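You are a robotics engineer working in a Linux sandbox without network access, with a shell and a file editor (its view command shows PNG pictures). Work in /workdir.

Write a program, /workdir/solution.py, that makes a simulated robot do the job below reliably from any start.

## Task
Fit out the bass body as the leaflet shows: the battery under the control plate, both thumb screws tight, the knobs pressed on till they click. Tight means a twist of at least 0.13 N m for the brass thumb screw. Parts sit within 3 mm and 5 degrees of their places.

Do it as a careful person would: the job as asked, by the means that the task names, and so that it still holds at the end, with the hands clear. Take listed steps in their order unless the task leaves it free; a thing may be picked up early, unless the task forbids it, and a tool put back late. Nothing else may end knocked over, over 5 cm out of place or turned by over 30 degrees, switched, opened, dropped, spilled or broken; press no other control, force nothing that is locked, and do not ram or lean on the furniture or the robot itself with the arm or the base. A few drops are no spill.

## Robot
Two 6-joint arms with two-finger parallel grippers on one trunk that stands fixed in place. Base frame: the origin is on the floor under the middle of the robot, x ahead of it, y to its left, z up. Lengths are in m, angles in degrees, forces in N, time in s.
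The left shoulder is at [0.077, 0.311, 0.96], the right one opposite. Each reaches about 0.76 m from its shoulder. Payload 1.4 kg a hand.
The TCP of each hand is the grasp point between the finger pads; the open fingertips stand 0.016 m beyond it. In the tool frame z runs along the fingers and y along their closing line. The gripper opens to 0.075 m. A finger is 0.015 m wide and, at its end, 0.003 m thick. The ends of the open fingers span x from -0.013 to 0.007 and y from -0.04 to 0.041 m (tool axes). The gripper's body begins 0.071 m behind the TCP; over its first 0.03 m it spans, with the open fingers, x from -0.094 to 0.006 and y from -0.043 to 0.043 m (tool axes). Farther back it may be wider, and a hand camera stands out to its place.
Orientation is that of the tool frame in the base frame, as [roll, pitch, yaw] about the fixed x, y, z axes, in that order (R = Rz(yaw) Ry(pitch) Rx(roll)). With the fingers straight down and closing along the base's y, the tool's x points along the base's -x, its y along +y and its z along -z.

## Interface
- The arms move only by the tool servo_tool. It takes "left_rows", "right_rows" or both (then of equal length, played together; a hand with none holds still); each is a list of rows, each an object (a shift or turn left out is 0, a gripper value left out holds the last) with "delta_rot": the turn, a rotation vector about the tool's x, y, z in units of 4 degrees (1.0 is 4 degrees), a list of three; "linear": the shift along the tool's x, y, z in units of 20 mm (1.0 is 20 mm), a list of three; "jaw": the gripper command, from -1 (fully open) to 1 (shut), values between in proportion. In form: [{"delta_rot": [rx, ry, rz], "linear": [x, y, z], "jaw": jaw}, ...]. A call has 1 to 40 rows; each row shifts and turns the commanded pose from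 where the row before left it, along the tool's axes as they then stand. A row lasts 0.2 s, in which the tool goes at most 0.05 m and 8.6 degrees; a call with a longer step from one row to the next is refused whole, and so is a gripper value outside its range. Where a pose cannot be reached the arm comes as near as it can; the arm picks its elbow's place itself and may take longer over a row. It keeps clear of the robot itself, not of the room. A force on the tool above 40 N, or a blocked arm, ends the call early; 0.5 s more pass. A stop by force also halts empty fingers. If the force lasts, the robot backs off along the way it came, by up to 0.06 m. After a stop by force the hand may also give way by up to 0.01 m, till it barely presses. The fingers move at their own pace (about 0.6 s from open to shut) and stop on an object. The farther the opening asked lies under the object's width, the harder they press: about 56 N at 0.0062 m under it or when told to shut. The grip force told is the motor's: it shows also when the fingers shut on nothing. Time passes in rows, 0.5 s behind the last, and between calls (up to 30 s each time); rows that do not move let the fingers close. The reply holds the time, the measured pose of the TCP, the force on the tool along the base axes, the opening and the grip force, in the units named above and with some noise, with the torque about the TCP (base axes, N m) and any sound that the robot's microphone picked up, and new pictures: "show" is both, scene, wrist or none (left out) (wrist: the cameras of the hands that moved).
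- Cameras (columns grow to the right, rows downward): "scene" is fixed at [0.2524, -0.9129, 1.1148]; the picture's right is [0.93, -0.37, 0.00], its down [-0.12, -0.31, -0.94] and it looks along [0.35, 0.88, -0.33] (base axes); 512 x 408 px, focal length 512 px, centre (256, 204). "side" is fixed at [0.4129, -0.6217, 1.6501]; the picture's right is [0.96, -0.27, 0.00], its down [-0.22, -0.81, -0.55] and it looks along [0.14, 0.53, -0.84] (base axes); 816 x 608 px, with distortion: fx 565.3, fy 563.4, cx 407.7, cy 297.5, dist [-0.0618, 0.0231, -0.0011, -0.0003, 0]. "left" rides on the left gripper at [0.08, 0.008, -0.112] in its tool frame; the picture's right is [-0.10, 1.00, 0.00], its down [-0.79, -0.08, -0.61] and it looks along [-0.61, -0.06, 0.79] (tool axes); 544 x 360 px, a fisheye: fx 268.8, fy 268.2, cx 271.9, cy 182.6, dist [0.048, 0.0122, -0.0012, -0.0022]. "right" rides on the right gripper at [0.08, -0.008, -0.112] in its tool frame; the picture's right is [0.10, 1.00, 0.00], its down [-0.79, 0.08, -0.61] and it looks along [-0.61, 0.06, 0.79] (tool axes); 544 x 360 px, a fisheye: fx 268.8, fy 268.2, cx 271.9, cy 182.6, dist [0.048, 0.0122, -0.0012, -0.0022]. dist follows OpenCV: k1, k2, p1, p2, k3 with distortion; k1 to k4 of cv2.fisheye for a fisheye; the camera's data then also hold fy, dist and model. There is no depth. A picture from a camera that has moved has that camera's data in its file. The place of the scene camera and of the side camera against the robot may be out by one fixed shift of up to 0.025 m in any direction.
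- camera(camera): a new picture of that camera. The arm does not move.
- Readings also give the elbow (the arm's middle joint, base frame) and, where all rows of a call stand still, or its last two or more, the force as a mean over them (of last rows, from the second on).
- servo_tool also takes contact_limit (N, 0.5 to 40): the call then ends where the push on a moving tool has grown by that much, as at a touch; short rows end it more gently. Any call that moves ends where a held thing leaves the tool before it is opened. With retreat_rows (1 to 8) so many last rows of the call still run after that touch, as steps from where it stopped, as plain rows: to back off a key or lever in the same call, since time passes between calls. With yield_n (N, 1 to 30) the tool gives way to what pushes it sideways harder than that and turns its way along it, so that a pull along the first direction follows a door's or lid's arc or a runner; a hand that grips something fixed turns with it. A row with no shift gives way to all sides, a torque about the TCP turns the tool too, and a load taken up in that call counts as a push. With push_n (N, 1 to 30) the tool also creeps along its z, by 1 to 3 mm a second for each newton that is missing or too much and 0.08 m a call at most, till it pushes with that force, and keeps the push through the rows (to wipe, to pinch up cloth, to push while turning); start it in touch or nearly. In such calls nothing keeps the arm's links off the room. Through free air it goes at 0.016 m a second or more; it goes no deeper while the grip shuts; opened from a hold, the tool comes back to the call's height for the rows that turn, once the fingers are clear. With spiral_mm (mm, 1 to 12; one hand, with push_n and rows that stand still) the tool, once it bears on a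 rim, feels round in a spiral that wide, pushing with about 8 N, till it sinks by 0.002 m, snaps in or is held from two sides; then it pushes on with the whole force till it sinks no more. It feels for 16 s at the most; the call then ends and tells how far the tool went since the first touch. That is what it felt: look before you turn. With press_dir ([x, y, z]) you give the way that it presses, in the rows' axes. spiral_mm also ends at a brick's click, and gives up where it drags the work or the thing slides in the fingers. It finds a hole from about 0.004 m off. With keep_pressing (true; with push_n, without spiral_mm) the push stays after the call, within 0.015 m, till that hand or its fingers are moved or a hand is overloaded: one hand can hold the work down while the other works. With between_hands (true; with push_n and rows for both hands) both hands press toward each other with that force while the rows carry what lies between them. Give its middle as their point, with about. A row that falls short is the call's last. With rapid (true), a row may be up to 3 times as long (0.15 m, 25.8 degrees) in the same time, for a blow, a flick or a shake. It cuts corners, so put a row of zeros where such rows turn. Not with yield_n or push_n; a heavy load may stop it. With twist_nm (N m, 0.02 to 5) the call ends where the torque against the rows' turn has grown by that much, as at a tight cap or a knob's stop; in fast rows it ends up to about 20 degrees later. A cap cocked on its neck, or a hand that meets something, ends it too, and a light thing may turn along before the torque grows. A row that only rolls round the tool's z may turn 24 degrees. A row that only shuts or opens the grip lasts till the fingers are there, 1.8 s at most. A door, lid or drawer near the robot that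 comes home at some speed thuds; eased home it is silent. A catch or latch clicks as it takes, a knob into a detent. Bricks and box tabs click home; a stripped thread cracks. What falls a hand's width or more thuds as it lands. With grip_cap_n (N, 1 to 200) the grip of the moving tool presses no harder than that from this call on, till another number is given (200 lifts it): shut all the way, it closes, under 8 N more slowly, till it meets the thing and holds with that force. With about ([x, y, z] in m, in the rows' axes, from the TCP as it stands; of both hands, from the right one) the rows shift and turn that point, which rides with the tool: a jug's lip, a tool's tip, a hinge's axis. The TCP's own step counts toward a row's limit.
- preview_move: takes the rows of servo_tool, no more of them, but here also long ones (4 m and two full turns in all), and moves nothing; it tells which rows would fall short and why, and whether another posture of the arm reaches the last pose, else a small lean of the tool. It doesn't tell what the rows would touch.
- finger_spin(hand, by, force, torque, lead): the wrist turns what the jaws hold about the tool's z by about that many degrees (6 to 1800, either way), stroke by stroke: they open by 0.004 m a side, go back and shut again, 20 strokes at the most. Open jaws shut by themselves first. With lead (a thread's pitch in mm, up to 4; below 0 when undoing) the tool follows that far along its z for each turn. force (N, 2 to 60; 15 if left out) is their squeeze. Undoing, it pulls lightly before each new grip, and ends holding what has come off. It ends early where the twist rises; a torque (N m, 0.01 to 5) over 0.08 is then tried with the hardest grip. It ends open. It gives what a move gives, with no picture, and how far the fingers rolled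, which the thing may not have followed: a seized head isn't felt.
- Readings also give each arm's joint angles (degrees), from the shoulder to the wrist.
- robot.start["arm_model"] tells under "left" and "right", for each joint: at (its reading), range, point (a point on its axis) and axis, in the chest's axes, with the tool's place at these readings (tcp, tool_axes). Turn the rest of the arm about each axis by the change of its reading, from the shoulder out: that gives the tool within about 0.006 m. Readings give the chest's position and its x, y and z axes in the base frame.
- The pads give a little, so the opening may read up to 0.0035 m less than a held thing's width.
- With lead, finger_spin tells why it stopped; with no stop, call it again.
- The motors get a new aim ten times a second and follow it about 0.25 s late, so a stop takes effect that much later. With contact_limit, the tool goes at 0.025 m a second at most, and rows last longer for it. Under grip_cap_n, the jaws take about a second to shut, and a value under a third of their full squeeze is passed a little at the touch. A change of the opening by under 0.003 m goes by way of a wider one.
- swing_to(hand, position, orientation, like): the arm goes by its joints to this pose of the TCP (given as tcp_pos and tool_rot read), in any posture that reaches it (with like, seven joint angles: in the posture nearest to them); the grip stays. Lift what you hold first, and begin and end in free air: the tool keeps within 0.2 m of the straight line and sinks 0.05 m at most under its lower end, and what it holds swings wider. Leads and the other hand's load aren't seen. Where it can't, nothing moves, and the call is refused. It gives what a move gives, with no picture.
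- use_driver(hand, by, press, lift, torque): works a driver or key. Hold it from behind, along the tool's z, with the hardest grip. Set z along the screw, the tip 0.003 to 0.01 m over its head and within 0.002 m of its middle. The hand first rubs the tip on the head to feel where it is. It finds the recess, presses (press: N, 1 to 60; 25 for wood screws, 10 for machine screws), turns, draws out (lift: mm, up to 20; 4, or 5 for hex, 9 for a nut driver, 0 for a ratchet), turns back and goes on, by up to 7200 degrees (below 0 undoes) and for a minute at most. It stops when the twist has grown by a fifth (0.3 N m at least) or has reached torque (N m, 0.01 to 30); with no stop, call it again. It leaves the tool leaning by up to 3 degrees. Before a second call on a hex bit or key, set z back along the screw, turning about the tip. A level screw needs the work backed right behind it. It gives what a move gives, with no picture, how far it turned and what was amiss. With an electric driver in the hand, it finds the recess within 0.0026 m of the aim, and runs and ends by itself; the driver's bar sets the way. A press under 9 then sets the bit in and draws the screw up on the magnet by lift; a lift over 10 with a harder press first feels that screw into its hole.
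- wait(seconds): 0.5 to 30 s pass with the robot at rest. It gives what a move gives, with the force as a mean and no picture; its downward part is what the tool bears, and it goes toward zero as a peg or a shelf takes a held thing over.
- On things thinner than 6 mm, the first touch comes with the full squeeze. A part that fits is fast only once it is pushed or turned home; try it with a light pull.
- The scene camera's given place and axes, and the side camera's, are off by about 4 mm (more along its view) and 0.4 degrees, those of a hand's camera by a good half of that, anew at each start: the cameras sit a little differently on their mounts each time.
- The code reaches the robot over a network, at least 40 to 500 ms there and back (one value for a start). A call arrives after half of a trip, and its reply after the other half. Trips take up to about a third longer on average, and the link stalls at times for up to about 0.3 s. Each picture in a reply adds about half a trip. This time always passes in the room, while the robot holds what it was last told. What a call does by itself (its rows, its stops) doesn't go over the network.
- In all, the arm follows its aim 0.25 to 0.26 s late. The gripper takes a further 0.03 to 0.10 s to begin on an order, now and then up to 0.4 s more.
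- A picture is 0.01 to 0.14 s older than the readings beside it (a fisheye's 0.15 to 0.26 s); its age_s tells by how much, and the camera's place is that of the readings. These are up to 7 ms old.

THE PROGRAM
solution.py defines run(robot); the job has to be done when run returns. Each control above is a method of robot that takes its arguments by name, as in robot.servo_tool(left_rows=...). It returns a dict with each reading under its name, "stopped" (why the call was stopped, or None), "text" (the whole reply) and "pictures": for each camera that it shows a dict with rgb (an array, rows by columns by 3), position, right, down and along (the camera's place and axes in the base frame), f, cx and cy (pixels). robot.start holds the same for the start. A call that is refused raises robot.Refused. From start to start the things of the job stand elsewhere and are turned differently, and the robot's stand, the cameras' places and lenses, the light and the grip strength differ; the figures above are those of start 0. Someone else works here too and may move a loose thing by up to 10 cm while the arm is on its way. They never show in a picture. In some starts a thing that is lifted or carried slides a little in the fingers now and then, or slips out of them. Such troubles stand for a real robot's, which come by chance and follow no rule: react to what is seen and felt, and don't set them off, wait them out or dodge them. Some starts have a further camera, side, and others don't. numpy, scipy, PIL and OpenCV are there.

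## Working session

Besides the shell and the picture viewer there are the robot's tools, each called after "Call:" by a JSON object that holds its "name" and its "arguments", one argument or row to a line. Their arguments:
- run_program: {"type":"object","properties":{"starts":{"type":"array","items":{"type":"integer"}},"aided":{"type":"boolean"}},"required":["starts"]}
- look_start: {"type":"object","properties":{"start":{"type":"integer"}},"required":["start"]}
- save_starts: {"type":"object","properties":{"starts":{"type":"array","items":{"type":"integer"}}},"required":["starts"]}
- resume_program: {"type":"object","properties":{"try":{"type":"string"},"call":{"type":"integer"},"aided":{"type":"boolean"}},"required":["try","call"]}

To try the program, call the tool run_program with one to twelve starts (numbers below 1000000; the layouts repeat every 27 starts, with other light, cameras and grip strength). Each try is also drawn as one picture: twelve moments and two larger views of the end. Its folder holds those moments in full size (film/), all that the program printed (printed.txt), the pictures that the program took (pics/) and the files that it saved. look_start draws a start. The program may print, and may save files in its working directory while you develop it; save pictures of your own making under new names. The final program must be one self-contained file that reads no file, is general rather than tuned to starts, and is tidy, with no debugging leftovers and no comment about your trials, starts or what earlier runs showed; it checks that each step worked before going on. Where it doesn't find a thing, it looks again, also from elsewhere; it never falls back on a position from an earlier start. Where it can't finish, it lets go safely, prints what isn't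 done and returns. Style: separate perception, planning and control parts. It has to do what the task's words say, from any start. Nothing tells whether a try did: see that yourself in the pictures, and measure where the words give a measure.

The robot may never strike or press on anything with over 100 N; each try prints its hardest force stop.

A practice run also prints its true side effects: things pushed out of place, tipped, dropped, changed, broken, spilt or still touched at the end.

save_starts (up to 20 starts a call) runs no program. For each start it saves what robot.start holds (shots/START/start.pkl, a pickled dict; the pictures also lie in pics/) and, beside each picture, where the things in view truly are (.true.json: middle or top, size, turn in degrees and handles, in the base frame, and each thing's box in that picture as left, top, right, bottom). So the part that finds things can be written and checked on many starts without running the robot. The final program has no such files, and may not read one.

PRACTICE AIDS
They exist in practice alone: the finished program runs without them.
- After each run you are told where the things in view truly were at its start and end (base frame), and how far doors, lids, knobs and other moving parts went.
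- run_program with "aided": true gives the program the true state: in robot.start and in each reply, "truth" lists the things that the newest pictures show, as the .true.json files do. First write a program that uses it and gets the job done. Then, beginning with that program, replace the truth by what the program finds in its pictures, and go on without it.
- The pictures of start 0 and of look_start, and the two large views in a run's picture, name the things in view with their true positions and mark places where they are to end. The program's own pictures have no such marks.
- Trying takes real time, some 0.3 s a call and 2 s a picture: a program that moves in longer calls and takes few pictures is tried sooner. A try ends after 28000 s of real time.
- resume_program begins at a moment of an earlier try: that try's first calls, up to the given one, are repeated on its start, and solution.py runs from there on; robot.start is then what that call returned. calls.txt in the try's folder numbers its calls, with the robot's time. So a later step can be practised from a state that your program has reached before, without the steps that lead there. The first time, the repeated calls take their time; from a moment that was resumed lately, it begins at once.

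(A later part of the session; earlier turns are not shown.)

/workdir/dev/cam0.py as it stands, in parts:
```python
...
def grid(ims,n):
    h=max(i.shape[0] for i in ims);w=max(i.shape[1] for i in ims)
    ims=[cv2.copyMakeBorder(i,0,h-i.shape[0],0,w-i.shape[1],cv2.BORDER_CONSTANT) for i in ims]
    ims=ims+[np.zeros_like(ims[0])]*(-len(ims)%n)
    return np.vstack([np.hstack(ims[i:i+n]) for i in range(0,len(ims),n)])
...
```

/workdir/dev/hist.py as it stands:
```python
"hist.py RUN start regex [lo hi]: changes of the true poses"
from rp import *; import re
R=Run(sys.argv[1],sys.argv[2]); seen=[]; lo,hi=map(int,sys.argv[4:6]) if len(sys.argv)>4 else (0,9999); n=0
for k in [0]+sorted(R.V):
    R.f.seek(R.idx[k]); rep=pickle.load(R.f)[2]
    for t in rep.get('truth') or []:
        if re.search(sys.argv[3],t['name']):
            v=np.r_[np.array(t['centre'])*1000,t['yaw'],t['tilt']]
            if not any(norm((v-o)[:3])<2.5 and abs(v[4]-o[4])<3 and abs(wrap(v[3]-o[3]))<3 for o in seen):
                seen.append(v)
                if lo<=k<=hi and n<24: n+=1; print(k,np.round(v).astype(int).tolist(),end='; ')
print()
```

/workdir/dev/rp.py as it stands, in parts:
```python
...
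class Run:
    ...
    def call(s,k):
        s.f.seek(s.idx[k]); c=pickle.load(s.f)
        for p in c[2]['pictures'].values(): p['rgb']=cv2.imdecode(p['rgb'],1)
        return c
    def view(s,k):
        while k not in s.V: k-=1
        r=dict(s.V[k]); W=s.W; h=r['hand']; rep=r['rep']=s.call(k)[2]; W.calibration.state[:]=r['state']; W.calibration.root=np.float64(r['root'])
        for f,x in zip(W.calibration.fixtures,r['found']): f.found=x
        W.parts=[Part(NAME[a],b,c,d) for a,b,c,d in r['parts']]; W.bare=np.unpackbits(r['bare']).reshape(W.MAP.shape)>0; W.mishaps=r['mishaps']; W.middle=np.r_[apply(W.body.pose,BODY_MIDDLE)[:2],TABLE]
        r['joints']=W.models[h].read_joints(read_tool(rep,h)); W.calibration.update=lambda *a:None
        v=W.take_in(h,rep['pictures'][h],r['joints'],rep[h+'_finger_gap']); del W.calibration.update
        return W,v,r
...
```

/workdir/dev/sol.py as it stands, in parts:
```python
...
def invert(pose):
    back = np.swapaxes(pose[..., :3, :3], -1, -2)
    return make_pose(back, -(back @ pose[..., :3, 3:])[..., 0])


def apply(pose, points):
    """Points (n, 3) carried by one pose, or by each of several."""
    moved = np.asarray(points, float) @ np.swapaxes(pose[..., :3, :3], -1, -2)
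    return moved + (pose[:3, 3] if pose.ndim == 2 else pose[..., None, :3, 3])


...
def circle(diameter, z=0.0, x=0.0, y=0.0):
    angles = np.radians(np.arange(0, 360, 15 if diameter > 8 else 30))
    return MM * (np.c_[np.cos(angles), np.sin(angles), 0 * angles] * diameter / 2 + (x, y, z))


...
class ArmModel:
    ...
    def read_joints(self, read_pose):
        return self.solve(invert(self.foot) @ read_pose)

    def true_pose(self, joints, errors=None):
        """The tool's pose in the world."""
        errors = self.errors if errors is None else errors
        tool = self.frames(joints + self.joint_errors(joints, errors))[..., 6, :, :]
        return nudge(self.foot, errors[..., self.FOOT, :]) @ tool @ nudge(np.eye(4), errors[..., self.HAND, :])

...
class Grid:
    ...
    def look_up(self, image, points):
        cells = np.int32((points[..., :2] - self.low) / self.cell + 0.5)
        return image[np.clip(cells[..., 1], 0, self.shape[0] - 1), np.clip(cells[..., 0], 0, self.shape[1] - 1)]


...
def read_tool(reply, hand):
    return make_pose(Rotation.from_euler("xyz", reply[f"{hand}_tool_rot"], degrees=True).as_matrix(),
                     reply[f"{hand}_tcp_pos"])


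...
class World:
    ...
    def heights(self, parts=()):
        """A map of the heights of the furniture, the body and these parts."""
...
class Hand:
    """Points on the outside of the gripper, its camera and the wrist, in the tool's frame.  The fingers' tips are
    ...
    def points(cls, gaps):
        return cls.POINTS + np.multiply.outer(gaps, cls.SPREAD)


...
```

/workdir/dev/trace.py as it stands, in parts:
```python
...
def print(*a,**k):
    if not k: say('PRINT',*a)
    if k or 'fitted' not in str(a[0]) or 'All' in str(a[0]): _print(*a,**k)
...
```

```bash
cd /workdir/dev && cat > n.py <<'E'
from rp import *
np.set_printoptions(suppress=True,precision=1,linewidth=200)
R=Run('017',4); ims=[]
for k in (541,625,649,756):
    W,v,r=R.view(k); rep=R.call(k)[2]; h='right'; m=W.models[h]; T=m.true_pose(m.read_joints(read_tool(rep,h))); g=rep[h+'_finger_gap']
    H=W.heights(W.parts); P=apply(T,Hand.points(g)); c=P[:,2]-W.MAP.look_up(H,P); i=np.argsort(c)[:3]
    print(k,c[i]*1000,Hand.points(g)[i]*1000)
    G=np.dstack([W.MAP.xy,H]); L=apply(invert(T),G[H>.75]); L=L[(abs(L[:,1])<.05)&(L[:,0]>-.11)&(L[:,2]>-.08)]
    for y0 in range(-50,50,10):
        s=L[(L[:,1]*1000>=y0)&(L[:,1]*1000<y0+10)]
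        if len(s): print('   ',y0,s[np.argmax(s[:,0]-s[:,2])]*1000)
    im=cv2.cvtColor(np.uint8(np.clip((H-.71)*4000,0,255)),cv2.COLOR_GRAY2BGR); im=cv2.resize(im,None,fx=2,fy=2,interpolation=0)
    for p,cc in zip(P,c):
        if cc<.05: cv2.circle(im,tuple(np.int32((p[:2]-W.MAP.low)*1000)),1,(255,0,0) if cc<.015 else (0,255,0),-1)
    ims.append(cv2.getRectSubPix(im,(400,400),tuple((T[:2,3]-W.MAP.low)*1000))[::-1])
wr('a',grid(ims,4))
E
python n.py
```

```text
541 [16.7 16.7 16.7] [[ -7.  -25.6  16. ]
 [ -7.  -23.1  16. ]
 [ -7.  -19.1  16. ]]
625 [11.8 11.8 13.9] [[-98.  -48.  -68. ]
 [-98.  -37.8 -68. ]
 [ -7.  -25.6  16. ]]
    -50 [-20.4 -48.2 -20.8]
    -40 [-41.3 -40.  -30. ]
649 [ 0.6  1.8 11.4] [[ -3.9 -13.5  16. ]
 [ -0.9 -13.5  16. ]
 [-98.  -48.  -68. ]]
    -50 [-21.1 -48.5 -21.3]
    -40 [-47.3 -37.9 -33. ]
756 [11.3 11.7 12. ] [[-85.8 -32.6 -62.5]
 [-77.2 -31.7 -59. ]
 [-68.7 -30.8 -55.6]]
    -50 [136.2 -41.8  50.5]
    -40 [136.2 -31.8  50.5]
    -30 [138.2 -21.8  51.3]
    -20 [138.2 -11.8  51.4]
    -10 [140.1  -1.8  52.2]
    0 [140.2   4.2  52.2]
    10 [138.5  16.2  51.4]
    20 [136.7  28.2  50.6]
    30 [135.   38.2  49.8]
    40 [135.   40.2  49.8]
```

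View /workdir/v/a.png

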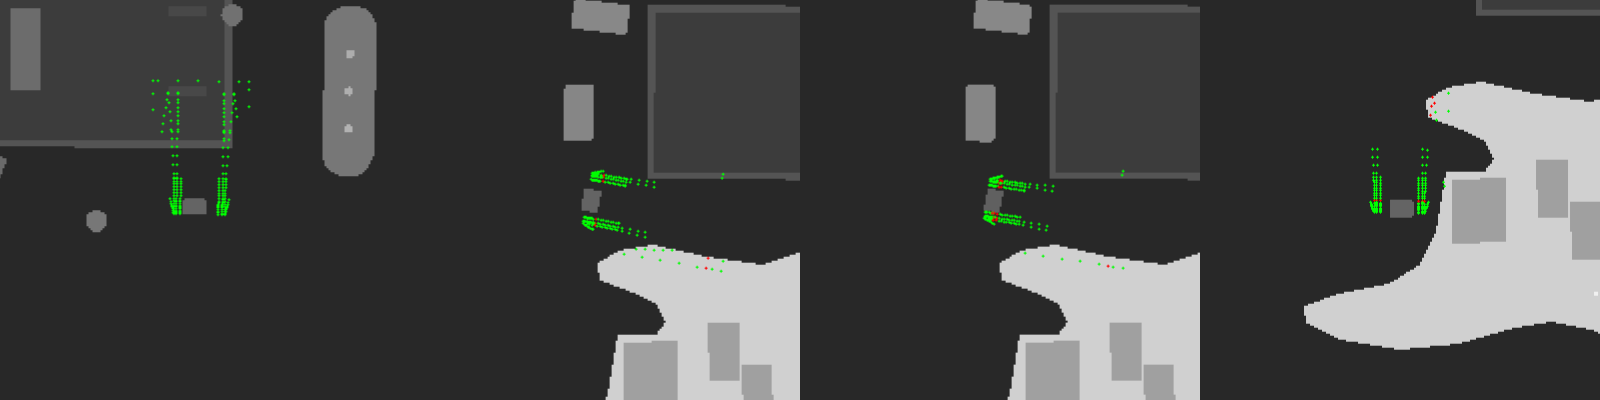

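```bash
cd /workdir/dev && cat > n.py <<'E'
from rp import *; import glob
np.set_printoptions(suppress=True,precision=0,linewidth=200)
R=Run('017',4)
print(R.call(756)[2]['text'][:900])
for k in list(range(743,757))+list(range(534,542)):
    rep=R.call(k)[2]; print(k,np.array(rep['right_tcp_pos'])*1000,np.array(rep['right_tool_rot']),np.array(rep['right_wrist_force']),np.array(rep['right_wrist_torque'])*100)
E
python n.py
```

```text
time: 1412.0
left_tcp_pos: [0.3023, 0.5009, 0.9337]
left_tool_rot: [178.2, 9.0, -141.9]
left_wrist_force: [-0.4, 0.3, 0.0]
left_wrist_torque: [0.03, -0.01, -0.01]
left_finger_gap: 0.04
left_grip_force: 0.1
left_joint angles: [-38.7, 11.2, 0.0, 102.0, 57.7, 91.7, -0.6]
left_elbow: [0.1183, 0.3466, 1.2204]
right_tcp_pos: [0.222, -0.0309, 0.7492]
right_tool_rot: [179.8, -20.9, -90.2]
right_wrist_force: [-2.2, -3.9, 7.5]
right_wrist_torque: [0.62, -0.25, 0.1]
right_finger_gap: 0.0455
right_grip_force: 0.1
right_joint angles: [66.2, 53.4, 0.0, 89.3, 56.6, 98.0, -22.2]
right_elbow: [0.1563, -0.088, 1.1158]
right joints allow a turn about the tool's z of: [40.0, -10.0]
chest position: [-0.0002, 0.0001, 0.96]
chest axes: [[1.0, 0.0, 0.0001], [0.0, 1.0, 0.0], [-0.0001, 0.0, 1.0]]
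743 [223. -33. 759.] [180. -20. -90.] [ 0. -3.  2.] [-5. -1.  9.]
744 [222. -33. 752.] [180. -21. -90.] [-0. -1.  1.] [-2. -4.  7.]
745 [222. -30. 750.] [180. -20. -90.] [-0. -2.  2.] [10. -2.  5.]
746 [222. -31. 749.] [180. -20. -90.] [-1. -3.  6.] [ 62. -24.   4.]
747 [223. -32. 768.] [180. -21. -90.] [ 2.  5. -4.] [ 7. -7. -2.]
748 [223. -30. 757.] [180. -20. -90.] [ 0. -0.  2.] [-9. -4.  0.]
749 [222. -30. 751.] [180. -21. -90.] [1. 1. 1.] [-8.  0.  6.]
750 [223. -32. 750.] [180. -21. -90.] [-1. -2.  3.] [ 34. -18.  -7.]
751 [222. -31. 749.] [180. -21. -90.] [-1. -3.  7.] [ 68. -23.   4.]
752 [222. -33. 766.] [180. -21. -90.] [-0. -1. -1.] [ 4. -4.  6.]
753 [223. -30. 758.] [180. -20. -90.] [2. 4. 0.] [-5. -3. -2.]
754 [222. -31. 752.] [180. -20. -90.] [-1. -0.  1.] [-3. -2. -1.]
755 [222. -31. 749.] [180. -20. -90.] [-1.  1.  2.] [ 30. -11.   1.]
756 [222. -31. 749.] [180. -21. -90.] [-2. -4.  8.] [ 62. -25.  10.]
534 [ 573. -499.  761.] [-176.  -37.  -93.] [-1.  0.  5.] [45. 14. -2.]
535 [ 574. -498.  761.] [-176.  -37.  -93.] [-4.  1.  7.] [69. 18.  9.]
536 [ 575. -498.  761.] [-176.  -37.  -93.] [ 7. -0.  4.] [70. 21.  2.]
537 [ 567. -499.  766.] [-178.  -37.  -92.] [ 2.  0. -2.] [-5. -9. -4.]
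538 [ 570. -498.  763.] [-176.  -37.  -93.] [ 0. -0.  2.] [2. 5. 2.]
539 [ 571. -498.  760.] [-176.  -37.  -93.] [-4.  0.  2.] [7. 6. 2.]
540 [ 574. -498.  759.] [-176.  -37.  -93.] [-6.  0.  4.] [39.  4.  7.]
541 [ 574. -499.  759.] [-176.  -37.  -93.] [2. 0. 5.] [70. 20.  1.]
```

```bash
cd /workdir && N=5000 W=190 ./tt 017 19 'PRINT|PICK|PECK|SURVEY|lift F|!' | grep -v 'fitted' | grep -v 'PECK.*True' 
```

```text
21 SURVEY right True [383.1 -109.7 -1.5] [447.2 -400.7 -0.3] screw(362,-455,735 y0 t0 s0.81) screw(427,-449,732 y59 t52 s0.80) battery(660,-432,728 y-13 t0 s0.84) knob(499,-477,734 y0 t0 s0.
40 SURVEY left True [375.9 -108.3 -1.1] [439. 178.7 0.3] cream(447,127,736 y160 t0 s0.99) long(527,209,737 y-2 t0 s0.88) saddle(249,176,727 y118 t0 s0.92) saddle(377,158,732 y160 t0 s0.91) c
45 PICK saddle l seat 0 w22 r0.66 t48 j6:-14 m12 > r0.49 t48 j6:28 m60 [0. 3.5 9.4] [310.2 -135.3 772.2]
66 PECK [0. 0.] 2.2 False
78 PECK [-0. 0.] 1.6 False
90 PECK [0.1 -0.9] 2.1 False
102 PECK [0.8 1. ] 3.3 False
109 PECK [-1.5 -0.3] 1.6 False
121 PECK [1.5 -1. ] 3.5 False
133 PECK [-0.5 1.9] 3.0 False
145 PECK [-1. -2.] 2.6 False
157 PECK [2.2 0.8] 3.5 False
158 PRINT saddle: it doesn't go into its seat
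172 PICK saddle l seat 0 w22 r0.46 t12 j6:73 m44 > r0.50 t12 j6:31 m24 [0. 0. 7.4] [310.3 -134.9 772.2]
198 PECK [0. 0.] 1.7 False
210 PECK [-0. 0.] 1.7 False
217 PECK [0.1 -0.9] 3.1 False
224 PECK [0.8 1. ] 3.6 False
231 PECK [-1.5 -0.3] 2.0 False
249 PICK saddle r seat 1 w22 r0.56 t24 j6:-16 m17 > r0.31 t24 j6:-53 m44 [-0. -3.5 9.4] [310. -116.3 772.2]
276 PICK saddle l seat None w15 r0.23 t-18 j6:21 m53 > r0.27 t-18 j6:-29 m51 [0. 0. 7.4] [254. 118. 727.5]
295 PICK saddle r seat 2 w22 r0.46 t0 j6:-21 m18 > r0.32 t0 j6:-43 m49 [-0. -3.5 7.4] [310.1 -97.5 772.2]
322 PICK saddle l seat 3 w22 r0.20 t18 j6:-71 m19 > r0.45 t18 j6:35 m56 [0. 3.5 9.4] [310.6 -78.3 772.2]
354 PICK cream l seat 1 w55 r0.42 t42 j6:-3 m42 > r0.56 t42 j6:-40 m40 [0. 0. 10.8] [467.4 -88.5 762. ]
380 PICK cream l seat 0 w55 r0.43 t48 j6:0 m40 > r0.62 t48 j6:-38 m19 [6. 0. 10.8] [499. -131.2 762. ]
406 PICK long l seat 0 w20 r0.48 t13 j6:-96 m21 > r0.51 t12 j6:38 m16 [0. 0. 10.8] [375.1 -107.9 762. ]
441 PICK rest r seat None w14 r0.19 t-18 j6:-48 m33 > r0.38 t-18 j6:-37 m27 [0. 0. 4.] [302. -594. 728.]
459 PICK rest r seat 0 w14 r0.38 t6 j6:-45 m55 > r0.47 t6 j6:36 m27 [0. 0. 4.] [438.1 -24.4 770. ]
485 PICK battery r seat None w26 r0.60 t37 j6:2 m21 > r0.38 t36 j6:79 m38 [0. 0. 7.] [304. -592. 728.5]
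503 PICK battery r seat 0 w48 r0.38 t18 j6:-17 m61 > r0.31 t18 j6:-68 m48 [0. 0. 9.] [350.5 -190.8 736.8]
529 PICK plate r seat 0 w6 r0.68 t56 j6:2 m15 > r0.31 t54 j6:-62 m31 [0. 0. 13.5] [350.4 -190.9 765. ]
548 PRINT control plate: the fingers didn't get hold of it
553 PICK plate r seat 0 w6 r0.68 t57 j6:13 m13 > r0.31 t54 j6:-39 m20 [0. 0. 13.5] [350.4 -190.9 765. ]
572 PRINT control plate: the fingers didn't get hold of it
577 PICK plate r seat 0 w6 r0.68 t57 j6:-7 m12 > r0.31 t54 j6:-88 m29 [0. 0. 13.5] [350.5 -190.9 765. ]
593 PRINT control plate: the fingers didn't get down beside it
611 SURVEY right True [375.1 -107.5 -1.1] [441.3 -397.4 0.3] screw(359,-453,734 y0 t0 s0.86) screw(425,-442,735 y0 t0 s0.90) knob(356,-540,729 y0 t0 s0.66) rest(438,-24,769 y-1 t0 s0.84) bat
616 PICK plate r seat 0 w6 r0.51 t1 j6:-101 m16 > r0.31 t0 j6:20 m49 [0. 0. 13.5] [350.4 -191. 765. ]
647 PICK screw r seat 1 w20 r0.33 t0 j6:-97 m20 > r0.24 t0 j6:-52 m42 [0. 0. 7.9] [276.8 -189.6 769.1]
668 PECK [0. 0.] 4.3 False
680 PECK [-0. 0.] 1.9 False
897 PICK screw r seat 0 w20 r0.39 t0 j6:18 m43 > r0.38 t0 j6:-65 m43 [0. 0. 7.9] [425.3 -191.2 769.1]
918 PECK [0. 0.] 4.1 False
1129 PICK knob r seat 2 w20 r0.38 t0 j6:-32 m48 > r0.28 t0 j6:-57 m50 [0. 0. 3.] [312.7 -189. 776. ]
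1145 ! servo_tool {'heard': 'snap'}
1155 PICK knob r seat 1 w20 r0.40 t0 j6:-76 m41 > r0.31 t0 j6:-60 m51 [0. 0. 3.] [351.5 -189.9 776. ]
1176 ! servo_tool {'heard': 'snap'}
1187 PICK knob r seat 0 w20 r0.46 t-36 j6:-91 m26 > r0.35 t-36 j6:-45 m21 [0. 0. 3.] [389. -190.2 776. ]
1212 PRINT knob: it doesn't click
1227 PICK knob r seat 0 w20 r0.47 t1 j6:-91 m26 > r0.35 t0 j6:-63 m47 [0. 0. 3.] [389.2 -191.6 776. ]
1258 ! servo_tool {'heard': 'snap'}
```

```bash
cd /workdir && N=5200 W=190 ./tt 017 8 'PRINT|PICK|inspect|SURVEY|lift F|PUSH|gone|!' | grep -v 'fitted' | grep -v 'PECK.*True' 
```

```text
21 SURVEY right True [489.9 -3.5 -0.4] [537. -304.4 -1.2] knob(532,-335,734 y0 t0 s0.74) screw(452,-349,734 y0 t179 s0.85) screw(473,-190,729 y-107 t90 s0.87) rest(339,-305,727 y111 t0 s0.95
40 SURVEY left True [488.8 -0. -0.1] [552.6 278.8 -0.1] saddle(343,310,727 y14 t0 s0.98) saddle(374,250,727 y99 t0 s0.94) cream(371,200,731 y88 t0 s0.99) long(782,226,732 y174 t0 s0.94) sadd
40 == inspect saddle(343,310,727 y14 t0 s0.98)
45 PICK saddle l seat 3 w22 r0.28 t-1 j6:-90 m27 > r0.45 t0 j6:49 m28 [0. 0. 7.4] [423.8 28.1 772.2]
72 == inspect saddle(374,250,727 y97 t0 s0.97)
77 PICK saddle l seat 2 w22 r0.32 t0 j6:-13 m56 > r0.47 t0 j6:47 m23 [-0. -3.5 7.4] [424. 9.2 772.2]
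103 == inspect saddle(461,276,732 y95 t0 s0.91)
108 PICK saddle l seat 1 w22 r0.40 t6 j6:-7 m51 > r0.48 t6 j6:47 m25 [-0. -3.5 7.4] [423.9 -9.6 772.2]
129 == inspect saddle(499,235,733 y110 t0 s0.95)
134 PICK saddle l seat 0 w22 r0.44 t12 j6:-27 m52 > r0.49 t12 j6:47 m29 [0. 0. 7.4] [423.9 -28.4 772.2]
165 == inspect cream(571,274,736 y146 t0 s0.98)
170 PICK cream l seat 0 w55 r0.51 t47 j6:27 m61 > r0.63 t48 j6:-25 m19 [0. -0. 10.8] [613.4 -21.6 762. ]
172 PRINT cream pickup: it is no longer where it was
172 == inspect cream(571,273,736 y146 t0 s1.02)
177 PRINT cream pickup: it isn't where it was seen
177 == inspect cream(471,271,736 y144 t0 s0.95)
182 PICK cream l seat 0 w55 r0.41 t48 j6:30 m42 > r0.63 t48 j6:-25 m19 [0. -0. 10.8] [613.3 -21.4 762. ]
203 == inspect cream(371,200,731 y88 t0 s0.99)
208 PICK cream l seat 1 w55 r0.32 t42 j6:90 m27 > r0.58 t42 j6:-25 m39 [6. -0. 10.8] [581. 20.5 762. ]
234 == inspect long(783,227,731 y174 t0 s0.92)
239 PUSH l r0.72 t60 j6:94 m15 [-87.6 8.7 -0. ]
254 gone [-85.2 9.4 -0. ]
254 == inspect long(698,237,731 y172 t1 s0.83)
259 PRINT long pickup: it isn't where it was seen
259 == inspect long(776,229,732 y172 t0 s0.86)
264 PUSH l r0.71 t55 j6:95 m15 [-83.6 8.1 -0. ]
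279 gone [-81.1 8.4 -0. ]
279 == inspect long(694,238,732 y172 t1 s0.87)
284 PRINT long pickup: it isn't where it was seen
284 == inspect long(774,229,732 y172 t0 s0.88)
289 PUSH l r0.71 t55 j6:95 m16 [-79.6 7.7 -0. ]
304 gone [-78. 8. -0.]
304 == inspect long(695,238,732 y171 t1 s0.83)
309 PRINT long pickup: it isn't where it was seen
327 SURVEY left True [488.9 -0.3 -0.1] [548.4 280.2 -0.4] saddle(423,28,772 y0 t0 s1.03) saddle(423,9,772 y0 t0 s1.03) saddle(423,-9,772 y0 t0 s1.02) saddle(423,-28,772 y0 t0 s0.99) cream(61
327 == inspect long(774,228,732 y172 t0 s0.95)
332 PUSH l r0.71 t55 j6:95 m16 [-79.6 8.1 -0. ]
347 gone [-77.3 8.6 -0. ]
347 == inspect long(695,236,732 y171 t0 s0.97)
352 PRINT long pickup: it isn't where it was seen
352 == inspect long(772,230,732 y172 t0 s0.85)
357 PUSH l r0.71 t55 j6:95 m17 [-79.6 7.7 -0. ]
372 gone [-78.4 6.6 -0. ]
372 == inspect long(694,237,732 y172 t1 s1.00)
377 PRINT long pickup: it isn't where it was seen
377 == inspect long(771,230,731 y171 t0 s0.93)
382 PUSH l r0.71 t55 j6:95 m18 [-79.6 7.7 -0. ]
397 gone [-77.2 8.2 -0. ]
397 == inspect long(694,239,731 y172 t1 s0.98)
402 PRINT long pickup: it isn't where it was seen
420 SURVEY left True [488.8 -0.1 -0.2] [545.4 281.1 -0.7] saddle(423,28,772 y0 t0 s1.03) saddle(423,9,772 y0 t0 s1.03) saddle(423,-9,772 y0 t0 s1.02) saddle(423,-28,772 y0 t0 s0.99) cream(61
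420 == inspect long(770,229,732 y171 t0 s0.94)
425 PUSH l r0.70 t55 j6:95 m19 [-79.6 8.1 -0. ]
445 gone [-77.8 8.4 -0. ]
445 == inspect long(691,236,732 y171 t1 s0.99)
450 PRINT long pickup: it isn't where it was seen
450 == inspect long(767,231,732 y171 t0 s0.87)
455 PUSH l r0.70 t55 j6:-94 m20 [-79.6 7.7 -0. ]
470 gone [-77.8 7.8 -0. ]
470 == inspect long(689,239,732 y171 t1 s0.99)
475 PRINT long pickup: it isn't where it was seen
475 == inspect long(767,228,732 y170 t0 s0.97)
480 PUSH l r0.70 t55 j6:-94 m20 [-79.6 7.7 -0. ]
495 gone [-77.6 8.6 -0. ]
495 == inspect long(689,240,732 y171 t1 s0.99)
500 PRINT long pickup: it isn't where it was seen
518 SURVEY left True [488.7 -0.1 -0.2] [543.8 281.2 -0.9] saddle(423,28,772 y0 t0 s1.03) saddle(423,9,772 y0 t0 s1.03) saddle(423,-9,772 y0 t0 s1.02) saddle(423,-28,772 y0 t0 s0.99) cream(61
518 == inspect rest(339,-305,727 y111 t0 s0.95)
524 PICK rest r seat 0 w14 r0.28 t48 j6:85 m32 > r0.62 t48 j6:32 m21 [0. -0. 4.] [550.8 84.7 770. ]
551 == inspect battery(522,-451,728 y24 t0 s1.10)
556 PICK battery r seat None w48 r0.48 t6 j6:44 m24 > r0.46 t6 j6:-95 m22 [0. 0. 7.] [470. -510. 728.5]
574 PICK battery r seat 0 w48 r0.46 t18 j6:82 m35 > r0.46 t18 j6:-63 m48 [0. 0. 9.] [466.2 -83.1 736.8]
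597 == inspect plate(833,-348,738 y83 t3 s0.53)
602 PRINT control plate: it isn't where it was seen
602 == inspect plate(826,-196,744 y90 t11 s0.70)
607 PRINT control plate: it isn't where it was seen
621 == inspect plate(653,-302,744 y89 t1 s0.99)
626 PICK plate r seat 0 w6 r0.59 t35 j6:27 m20 > r0.46 t36 j6:-32 m66 [0. 0. 13.5] [466.6 -83.2 765. ]
695 == inspect screw(474,-187,729 y79 t89 s0.83)
700 PICK screw r seat
```

```bash
cd /workdir && N=2000 W=190 ./tt 017 8 '^(239|24[0-9]|25[0-4]) ' ; echo; ls runs | grep 016; cat dev/x1.py | head -40; for s in 8 35 62; do echo == $s; N=1500 W=150 ./tt 016 $s 'PUSH|gone|found|PRINT|press'; done
```

```text
239 look l 0/0 10/14 0/0 | 
239 fit long 0.92/1.00 [0.1 0. -0.1 -0.1 0.3 -0.2] 0.91/1.00 [-0.1 0.1 0. -0.2 1.8 -0.8] TRUE [-2. -0.7 0.8] yaw+2 tilt0 z0.732
239 found long(784,228,731 y172 t1 s0.83) TRUE [-2. -0.7 0.8] yaw+2 tilt0 z0.732
239 PUSH l r0.72 t60 j6:94 m15 [-87.6 8.7 -0. ]
241 look l 0/0 24/24 0/0 | 
245 descend [0.9 -0.3 1.1] trim [-0.2 0.9 -1.8]
246 push [5.5 -0.6 13.5] [-1.5, 0.1, 1.8] gap0.2
247 push [4.7 -1.8 14.8] [11.6, -0.7, -4.6] gap0.2
248 push [-5.8 -0.4 -3.9] [7.4, -0.4, -6.0] gap0.2
249 push [-3.9 2.5 -7.9] [4.2, -0.1, -2.4] gap0.2
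250 push [-1.3 0.3 -7.2] [7.6, -1.0, -5.0] gap0.2
251 push [0.4 1.5 -5.7] [3.7, 0.5, -1.6] gap0.2
252 push [2.3 0.7 -2.2] [2.4, 0.7, -1.4] gap0.2
254 gone [-85.2 9.4 -0. ]
254 == inspect long(698,237,731 y172 t1 s0.83)

016_start18
016_start31
016_start35
016_start4
016_start45
016_start58
016_start62
016_start72
016_start8
016_start99
def tru(w,name,near):
    c=[t for t in w.reply.get('truth') or [] if name in t['name']]
    if not c: return None
    t=min(c,key=lambda t:norm(np.subtract(t['centre'],near))); return np.array(t['centre'])*1000,t['yaw'],t['tilt']
def xrun(j):
    W=j.world; lay,var=START%27,START//27
    if lay==4:
        j.survey('right'); j.survey('left')
        for pt,way in (((124.25,-12,-9),-.15*X),((184,-5,-9),.155*X)):
            hand,tool=Planner(W).push(apply(W.body.pose,MM*np.array(pt)),way); w=j.worker(hand); say('PUSH',hand,tdesc(w,tool),tool[:3,1]*100)
            w.look_at(W.body.pose[:3,3],.3); a=tru(w,'body',0*X)
            try: w.push(tool,way,(.003,.012,.025)[var%3])
            except Setback as s: print(s)
            W.body.place[:2]+=way[:2]; W.body.missing=True
            w.look_at(apply(W.body.pose,.04*X),.3); _print('body',a,'>',tru(w,'body',0*X),W.body.missing)
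        return
    kind=LONG_PICKUP if lay==8 else SADDLE if var<3 else SCREW
    j.survey(kind.side); m=W.models[kind.side]
    for rolls,press in [[((-90,90),.012),((-90,90),.03)],[((-45,45,-60,60),.012),((-45,45,-60,60),.03)],[((-105,105,-75,75),.05),((-90,90),.07)]][var%3]:
        try:
            p=j.inspect(max(W.loose(kind),key=lambda p:m.span(p.pose[:3,3]))); w=j.worker(kind.side); a=tru(w,SHORT[kind],p.pose[:3,3])
            out=unit((p.pose[:3,3]-m.foot[:3,3])*(1,1,0)); pt=np.r_[p.pieces[0].mean(0)[:2],p.pieces[0][:,2].max()]+.003*out
            hand,tool=Planner(W).push(pt,-.04*out,rolls); say('PUSH',hand,tdesc(w,tool),m.rough_joints(tool))
            w.push(tool,-.04*out,press); w.look_at(pt,.2); b=tru(w,SHORT[kind],p.pose[:3,3]); _print(SHORT[kind],rolls[0],press,a,'>',b)
            p.pose=shift(*(b[0]-a[0])*MM)@p.pose
        except Setback as s: print(s)
Job.run=xrun
== 8
== 35
== 62
```

```bash
cd /workdir && N=3800 W=170 ./tt 017 18 'PRINT|PICK s|inspect s|lift F|PUSH|gone|!' | grep -v 'fitted' | grep -v 'PECK.*True' 
```

```text
40 == inspect saddle(770,153,727 y179 t0 s0.94)
45 PUSH l r0.71 t60 j6:92 m12 [-75. 37.8 -0. ]
60 gone [-75.1 37.3 -0. ]
60 == inspect saddle(693,190,726 y-175 t0 s0.91)
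65 PRINT saddle: it isn't where it was seen
65 == inspect saddle(760,156,726 y175 t0 s0.93)
70 PUSH l r0.71 t60 j6:92 m18 [-68. 34. -0.]
90 gone [-65.6 33.2 -0. ]
90 == inspect saddle(696,189,726 y177 t0 s0.80)
95 PRINT saddle: it isn't where it was seen
95 == inspect saddle(747,161,726 y170 t0 s0.88)
100 PUSH l r0.69 t50 j6:93 m14 [-57.3 28.4 -0. ]
119 gone [-56.6 28.4 -0. ]
119 == inspect saddle(691,189,726 y170 t0 s0.80)
124 PRINT saddle: it isn't where it was seen
142 == inspect saddle(746,162,727 y172 t0 s0.86)
147 PUSH l r0.69 t50 j6:93 m16 [-54.9 11. -0. ]
165 gone [-55.2 11.6 -0. ]
165 == inspect saddle(690,173,727 y172 t0 s0.74)
170 PRINT saddle: it isn't where it was seen
170 == inspect saddle(749,162,726 y170 t0 s0.90)
175 PUSH l r0.69 t50 j6:93 m15 [-58.9 11.6 -0. ]
194 gone [-57.2 12.3 -0. ]
194 == inspect saddle(689,177,726 y171 t0 s0.97)
199 PRINT saddle: it isn't where it was seen
199 == inspect saddle(748,162,726 y172 t0 s0.93)
204 PUSH l r0.69 t50 j6:93 m15 [-58.9 11.6 -0. ]
217 gone [-58.8 11.8 -0. ]
217 == inspect saddle(688,176,726 y171 t0 s0.97)
222 PRINT saddle: it isn't where it was seen
240 == inspect saddle(745,163,727 y171 t0 s0.87)
245 PUSH l r0.69 t50 j6:93 m16 [-60.9 30.2 -0. ]
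264 gone [-59.1 29.7 -0. ]
264 == inspect saddle(686,192,727 y170 t0 s0.79)
269 PRINT saddle: it isn't where it was seen
269 == inspect saddle(745,162,727 y172 t0 s0.71)
274 PUSH l r0.69 t50 j6:93 m16 [-60.9 30.2 -0. ]
288 gone [-59.8 29.3 -0. ]
288 == inspect saddle(685,191,727 y171 t0 s0.94)
293 PRINT saddle: it isn't where it was seen
293 == inspect saddle(734,163,726 y159 t0 s0.76)
298 PUSH l r0.68 t45 j6:94 m17 [-50.2 24.8 -0. ]
316 gone [-48.9 25.5 -0. ]
316 == inspect saddle(682,191,730 y61 t90 s0.87)
321 PICK saddle l seat None w15 r0.62 t42 j6:0 m22 > r0.59 t42 j6:-20 m34 [-7.4 0. 0. ] [350. -224. 730.8]
341 PICK saddle r seat None w15 r0.29 t48 j6:66 m30 > r0.46 t-42 j6:86 m31 [0. 0. 7.4] [456. -534. 727.5]
360 PICK saddle r seat 0 w22 r0.46 t0 j6:14 m22 > r0.42 t0 j6:-51 m38 [0. 0. 7.4] [411.7 -62.1 772.2]
386 == inspect saddle(724,290,727 y107 t0 s0.96)
392 PICK saddle l seat None pinch w30 r0.66 t51 j6:23 m11 > r0.38 t51 j6:96 m21 [-3.6 0.1 6.3] [432. 378. 727.5]
420 == inspect saddle(433,379,727 y70 t0 s0.92)
425 PICK saddle l seat 1 w22 r0.37 t48 j6:-8 m29 > r0.49 t48 j6:45 m48 [0. 3.5 9.4] [412. -43.6 772.2]
451 == inspect saddle(366,195,727 y157 t0 s0.99)
456 PICK saddle l seat 2 w22 r0.32 t6 j6:-81 m36 > r0.48 t6 j6:46 m23 [0. 3.5 7.4] [413.3 -25.3 772.2]
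490 == inspect saddle(350,362,727 y142 t0 s0.92)
495 PICK saddle l seat 3 w22 r0.29 t48 j6:-44 m20 > r0.46 t48 j6:50 m46 [0. 3.5 9.4] [413.8 -7. 772.2]
800 == inspect screw(774,-258,730 y0 t0 s0.80)
805 PUSH r r0.71 t55 j6:-97 m18 [-78.5 39.7 -0. ]
820 gone [-76.1 30.8 0. ]
820 == inspect screw(699,-229,729 y0 t0 s0.88)
825 PRINT thumb screw: it isn't where it was seen
825 == inspect screw(723,-228,729 y173 t89 s0.73)
830 PICK screw r seat None w20 r0.66 t48 j6:6 m17 > r0.46 t-42 j6:86 m31 [-2.5 0. 5.4] [456. -534. 730.]
849 == inspect screw(456,-535,730 y40 t0 s0.75)
854 PICK screw r seat None w4 r0.47 t-42 j6:74 m35 > r0.37 t48 j6:-58 m43 [-1.6 1.9 -9.5] [434. -368. 734.8]
863 lift False 18.6 gap 0.0>0.0
864 PRINT thumb screw: the fingers didn't get hold of it
864 == inspect screw(462,-539,729 y0 t179 s0.89)
870 PICK
```

```bash
cd /workdir && for s in 8 35 62 18 45 72 99; do echo == $s; sed 's/array//g; s/  */ /g' runs/016_start$s/printed.txt | head -4 | cut -c1-170;  N=900 W=110 ./tt 016 $s 'PUSH| push'; done; grep -n -A22 'def push' runs/016_start8/solution.py | cut -c1-170 | head -60
```

```text
== 8
3,3])
 ~~~^^^^^^^^^^^^^^^^^^^^^^^^^^^^^^^^^^^^^^^^^^^^^^^^^
ValueError: max() iterable argument is empty

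== 35
3,3])
 ~~~^^^^^^^^^^^^^^^^^^^^^^^^^^^^^^^^^^^^^^^^^^^^^^^^^
ValueError: max() iterable argument is empty

== 62
3,3])
 ~~~^^^^^^^^^^^^^^^^^^^^^^^^^^^^^^^^^^^^^^^^^^^^^^^^^
ValueError: max() iterable argument is empty

== 18
saddle -90 0.012 (([732., 287., 727.]), -71.0, 0) > (([698., 287., 728.]), -71.0, 0)
it isn't where it was seen
42 calls, cpu 5 s, wall 152 s
22 PUSH left r0.66 t40 j6:94 m23 [-3.5 74. 40.4 25.9 4.9 94.4]
34 push [4.9 1. 11.6] [-0.2, 0.5, 2.0] gap0.0
35 push [8.8 -0.4 11.7] [4.3, -0.3, 0.4] gap0.0
36 push [5.2 -0.1 11.7] [2.8, -0.6, 0.6] gap0.0
== 45
saddle -45 0.012 (([732., 287., 727.]), -71.0, 0) > (([692., 286., 728.]), -82.0, 0)
it isn't where it was seen
42 calls, cpu 5 s, wall 178 s
22 PUSH left r0.66 t45 j6:82 m23 [0.8 74.5 37.9 27.2 21.8 82.5]
34 push [4.9 -1.2 10.5] [-0.3, 1.1, 1.9] gap0.3
35 push [7.9 0.1 10.3] [10.8, 0.5, -2.9] gap0.3
36 push [6.1 -0.4 9.8] [5.0, -0.2, -0.3] gap0.3
== 72
saddle -105 0.05 (([732., 287., 727.]), -71.0, 0) > (([690., 292., 727.]), -91.0, 90)
it isn't where it was seen
42 calls, cpu 5 s, wall 155 s
22 PUSH left r0.67 t-35 j6:100 m15 [-5.2 78.4 29.2 37.1 -2.4 100.2]
34 push [26.3 -1.5 40.7] [-2.5, 0.4, 5.5] gap0.0
35 push [17.8 -0.8 42.1] [12.1, -0.4, 0.7] gap0.0
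36 push [10.3 -0. 42. ] [5.6, -0.8, 2.4] gap0.0
== 99
screw -90 0.012 (([ 783., -262., 730.]), 116.0, 0) > (([ 752., -263., 727.]), 106.0, 52)
screw -90 0.03 (([ 752., -263., 727.]), 106.0, 52) > (([ 712., -263., 727.]), 105.0, 53)
59 calls, cpu 14 s, wall 230 s
22 PUSH right r0.71 t55 j6:91 m20 [1.9 81.7 34.8 6.4 7.6 91.8]
34 push [4.7 1.6 9.6] [-13.7, -1.8, 5.4] gap0.0
35 push [5.8 -0.2 10.8] [3.6, -0.3, -0.5] gap0.0
36 push [2.3 1.4 11.4] [3.7, 0.4, -0.1] gap0.0
45 PUSH right r0.68 t45 j6:92 m23 [1.5 76.1 37.8 18.9 6.5 92.6]
52 push [10.6 1. 18.4] [7.7, -0.6, -0.2] gap0.0
53 push [8.4 0.1 17.9] [3.7, 0.2, 1.5] gap0.0
54 push [6.2 0.5 19. ] [4.8, -0.1, 1.0] gap0.0
1407:    def push(self, point, way, rolls=range(-105, 106, 15)):
1408-        """The hand and the pose in which its shut fingers end at a point and can best go on along a way, or None."""
1409-        headings, tilts, rolls = combinations(range(-90, 91, 10), range(-40, 76, 5), rolls)
1410-        choices = []
1411-        for hand, model in self.world.models.items():
1412-            tools = hand_pose(point, model.bearing(point) + headings, tilts) @ turn(Z, rolls)
1413-            tips = apply(tools, Hand.points(0.0)[Hand.TIPS])
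1414-            tools[:, :3, 3] += point - tips.mean(1, where=tips[..., 2:] < tips[..., 2:].min(1, keepdims=True) + MM)
1415-            costs = self.strain(hand, raised(tools, 3 * MM), 0.0) + np.abs(tilts) / 20
1416-            costs += self.strain(hand, shift(*way) @ raised(tools, APPROACH), 0.0)
1417-            choices += [(costs.min(), hand, tools[np.argmin(costs)])] * bool(np.isfinite(costs.min()))
1418-        return min(choices)[1:] if choices else None
1419-
1420-    def place_for(self, hand, part, grasp, gap):
1421-        """Where a hand can set down a part that it holds by a grasp, in the way that it lay before; or None."""
1422-        rest = max((UPRIGHT, *part.kind.rests), key=lambda rest: rest[2] @ part.pose[2])
1423-        places = np.reshape(self.resting_places(part.kind, [rest], 10, whole_turn=True), (-1, 4, 4))
1424-        costs = self.strain(hand, places @ grasp, gap) + 3 * (places[:, 2, 3] > BODY_TOP)
1425-        costs += 8 * np.abs(self.world.models[hand].span(places[:, :3, 3]) - 0.42)
1426-        return places[np.argmin(costs)] if np.isfinite(costs).any() else None
1427-
1428-    def stroke(self, hand, point):
1429-        """The tool's poses through as long a clockwise stroke about an upright screw as the arm can make."""
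--
1705:    def push(self, tool, way, press):
1706-        """Sets the shut fingers down at a pose, presses by aiming that much lower, and draws them along a way."""
1707-        with self.heading_for(tool):
1708-            self.travel(raised(tool, APPROACH), 0.0)
1709-            self.look()
1710-            self.descend(raised(tool, 3 * MM), APPROACH, 2 * MM)
1711-            for share in np.linspace(0, 1, 2 + int(norm(way) / 0.02)):
1712-                missing = self.move(shift(*(share * way)) @ raised(tool, -press), speed=0.025)
1713-                self.trim = np.clip(self.trim + 0.6 * missing * (1, 1, 0, 0, 0, 0), -0.05, 0.05)
1714-            self.trim = np.zeros(6)
1715-            self.move(shift(*(-3 * MM * unit(way))) @ raised(self.pose, 5 * MM))
1716-            self.move(raised(self.pose, APPROACH + 5 * MM))
1717-        self.world.doubt_fixtures()
1718-
1719-    def sight_hold(self, expected):
1720-        """Measures the held part's pose in the fingers.  Returned is the pose to expect next, which is another one
1721-        only if the part has slid."""
1722-        view, tool = self.look(), self.pose
1723-        self.check_grip()
1724-        if self.world.body.missing:
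1725-            raise Setback("the body isn't where it was")
1726-        self.world.sight_plate(view)
1727-        freedoms = [leeway_in_hand(tool, *spreads) for spreads in ((1, 0.7), (3, 0.7), (3, 5))]
```

```bash
cd /workdir && N=9000 W=150 ./tt 017 18 'PRINT|PICK sc|found sc|lift F|PECK|!' | awk '$1>825' | head -c 2600; cd dev; python hist.py 017 18 screw 800 1100; cd ..;  N=2600 W=170 ./tt 017 16 'PRINT [tc]|PICK (sc|pl)|found (sc|pl)|inspect pl|lift F|!'; echo;  N=1800 W=230 ./tt 017 24 'PRINT thumb s|PICK sc|found sc|lift F|!'
```

```text
830 found screw(723,-226,730 y169 t89 s0.75) TRUE [-9.2 -2.8 -0.3] yaw-42 tilt90 z0.730
830 PICK screw r seat None w20 r0.66 t48 j6:6 m17 > r0.46 t-42 j6:86 m31 [-2.5 0. 5.4] [456. -534. 730.]
854 found screw(462,-538,729 y0 t179 s0.89) TRUE [-0.1 -0.5 0.1] yaw-42 tilt180 z0.730
854 PICK screw r seat None w4 r0.47 t-42 j6:74 m35 > r0.37 t48 j6:-58 m43 [-1.6 1.9 -9.5] [434. -368. 734.8]
863 lift False 18.6 gap 0.0>0.0
864 PRINT thumb screw: the fingers didn't get hold of it
870 found screw(469,-532,730 y-1 t179 s0.84) TRUE [-1.2 -0.1 -0.1] yaw-38 tilt180 z0.730
870 PICK screw r seat None w4 r0.47 t-36 j6:-81 m35 > r0.37 t55 j6:-59 m33 [0.9 -2.3 -9.5] [434. -368. 734.8]
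886 PRINT thumb screw: the fingers didn't get down beside it
909 found screw(469,-533,729 y0 t179 s0.81) TRUE [-0.4 1.5 0.2] yaw-40 tilt180 z0.730
909 PICK screw r seat None w4 r0.46 t48 j6:-3 m49 > r0.37 t-42 j6:107 m10 [-2.2 -1.3 -9.5] [434. -368. 734.8]
933 found screw(433,-366,735 y-50 t89 s0.80) TRUE [-0.1 -0. -0.7] yaw+178 tilt90 z0.735
933 PICK screw r seat 0 w20 r0.39 t-30 j6:-35 m14 > r0.50 t60 j6:-97 m20 [-2.2 -1.3 5.4] [526. -122.1 769.1]
949 PECK [0. 0.] 4.2 False
961 PECK [-0. 0.] 4.1 False
973 PECK [0.1 -0.9] 4.4 False
980 PECK [0.8 1. ] 4.7 False
992 PECK [-1.5 -0.3] 4.2 False
1004 PECK [1.5 -1. ] 4.2 False
1016 PECK [-0.5 1.9] 4.4 False
1028 PECK [-1. -2.] 4.0 False
1040 PECK [2.2 0.8] 4.6 False
1047 PECK [-2.4 1. ] 4.4 False
1059 PECK [1.1 -2.4] 4.5 False
1066 PECK [0.9 2.7] 4.5 False
1073 PECK [-2.6 -1.5] 4.6 False
1080 PECK [3. -0.7] 5.0 False
1081 PRINT thumb screw: it doesn't go into its seat
1095 found screw(468,-470,730 y0 t0 s0.86) TRUE [0.3 0.8 -0.8] yaw-124 tilt0 z0.730
1095 PICK screw r seat 0 w20 r0.44 t0 j6:3 m32 > r0.50 t0 j6:95 m22 [0. 0. 7.9] [525.1 -117.6 769.1]
1111 PECK [0. 0.] 1.9 False
1123 PECK [-0. 0.] 4.2 False
1135 PECK [0.1 -0.9] 3.6 False
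1142 PECK [0.8 1. ] -0.6 True
823 [723, -232, 730, 127, 90]; 852 [471, -542, 730, -43, 180]; 868 [477, -535, 730, -40, 180]; 931 [442, -369, 735, 128, 90]; 944 [534, -128, 796, 109, 1]; 951 [531, -122, 788, 109, 1]; 963 [521, -105, 788, 110, 1]; 975 [523, -107, 789, 111, 1]; 982 [528, -107, 789, 111, 1]; 994 [521, -108, 791, 110, 1]; 1042 [531, -107, 790, 111, 1]; 1049 [519, -108, 794, 110, 0]; 1061 [524, -116, 791, 107, 1]; 
302 PRINT cream pickup: fitted
333 PRINT cream pickup: fitted
387 PRINT thumb rest: fitted
418 == inspect plate(733,-343,738 y89 t0 s0.54)
423 PRINT control plate: it isn't where it was seen
496 == inspect plate(570,-265,741 y91 t0 s0.81)
501 found plate(570,-270,742 y91 t2 s0.85) TRUE [-0.3 -2.6 -1. ] yaw+0 tilt3 z0.742
501 PICK plate r seat 0 w6 r0.51 t2 j6:-97 m18 > r0.38 t0 j6:19 m40 [0. 0. 13.5] [373.3 -80.1 765. ]
532 PRINT control plate: fitted
537 found screw(238,-213,730 y0 t0 s0.81) TRUE [0.1 -0.7 -0.1] yaw-41 tilt0 z0.730
537 PICK screw r seat 1 w20 r0.20 t0 j6:-50 m27 > r0.32 t0 j6:-40 m50 [0. 0. 7.9] [299.6 -80.5 769.1]
772 PRINT thumb screw: fitted
777 found screw(368,-169,729 y0 t179 s0.85) TRUE [0.4 -0.2 0.4] yaw-169 tilt180 z0.730
777 PICK screw r seat None w4 r0.34 t-36 j6:57 m39 > r0.29 t54 j6:-76 m33 [2.3 3.9 -9.5] [296. -486. 729.8]
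794 PRINT thumb screw: the fingers didn't get down beside it
799 found screw(368,-168,729 y1 t179 s0.88) TRUE [0.5 -0.7 0.4] yaw-170 tilt180 z0.730
799 PICK screw r seat None w4 r0.33 t48 j6:-97 m20 > r0.29 t-42 j6:90 m27 [0.8 4.4 -9.5] [296. -486. 729.8]
808 lift False 19.0 gap 0.0>0.0
809 PRINT thumb screw: the fingers didn't get hold of it
814 found screw(370,-165,729 y1 t179 s0.78) TRUE [0.7 -0.9 0.6] yaw-171 tilt180 z0.730
814 PICK screw r seat None w4 r0.34 t-36 j6:66 m48 > r0.29 t54 j6:-76 m33 [1.5 4.2 -9.5] [296. -486. 729.8]
849 found screw(297,-487,730 y108 t89 s0.78) TRUE [1.1 -1.2 -0.5] yaw-178 tilt90 z0.730
849 PICK screw r seat 0 w20 r0.31 t-24 j6:-37 m38 > r0.44 t66 j6:-18 m33 [0.9 2.3 5.4] [447.7 -78.2 769.1]
1069 PRINT thumb screw: fitted
1090 ! servo_tool {'heard': 'snap'}
1121 ! servo_tool {'heard': 'snap'}
1147 ! servo_tool {'heard': 'snap'}

354 found screw(537,-400,730 y2 t0 s0.82) TRUE [1.1 -1.8 -0.3] yaw-3 tilt0 z0.730
354 PICK screw r seat 0 w20 r0.49 t0 j6:-70 m24 > r0.47 t0 j6:-52 m21 [0. 0. 7.9] [451.8 -31.8 769.1]
580 ! servo_tool {'right hand out of reach, approached as far as the arm can': "row 1 (row 1: the arm can't take that pose from this posture; short by 0.0 m and 3.0 degrees)"}
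581 PRINT thumb screw: the arm fell short of a pose
604 ! servo_tool {'right hand out of reach, approached as far as the arm can': "row 1 (row 1: the arm can't take that pose from this posture; short by 0.0 m and 3.0 degrees)"}
605 PRINT thumb screw: the arm fell short of a pose
629 PRINT thumb screw: fitted
634 found screw(245,-226,730 y-1 t0 s0.82) TRUE [1.5 -2.3 -0.1] yaw-69 tilt0 z0.730
634 PICK screw r seat 1 w20 r0.20 t0 j6:79 m21 > r0.36 t0 j6:-96 m21 [0. 0. 7.9] [305.3 -32. 769.1]
862 PRINT thumb screw: fitted
900 ! servo_tool {'heard': 'snap'}
928 ! servo_tool {'heard': 'snap'}
955 ! servo_tool {'heard': 'snap'}
```

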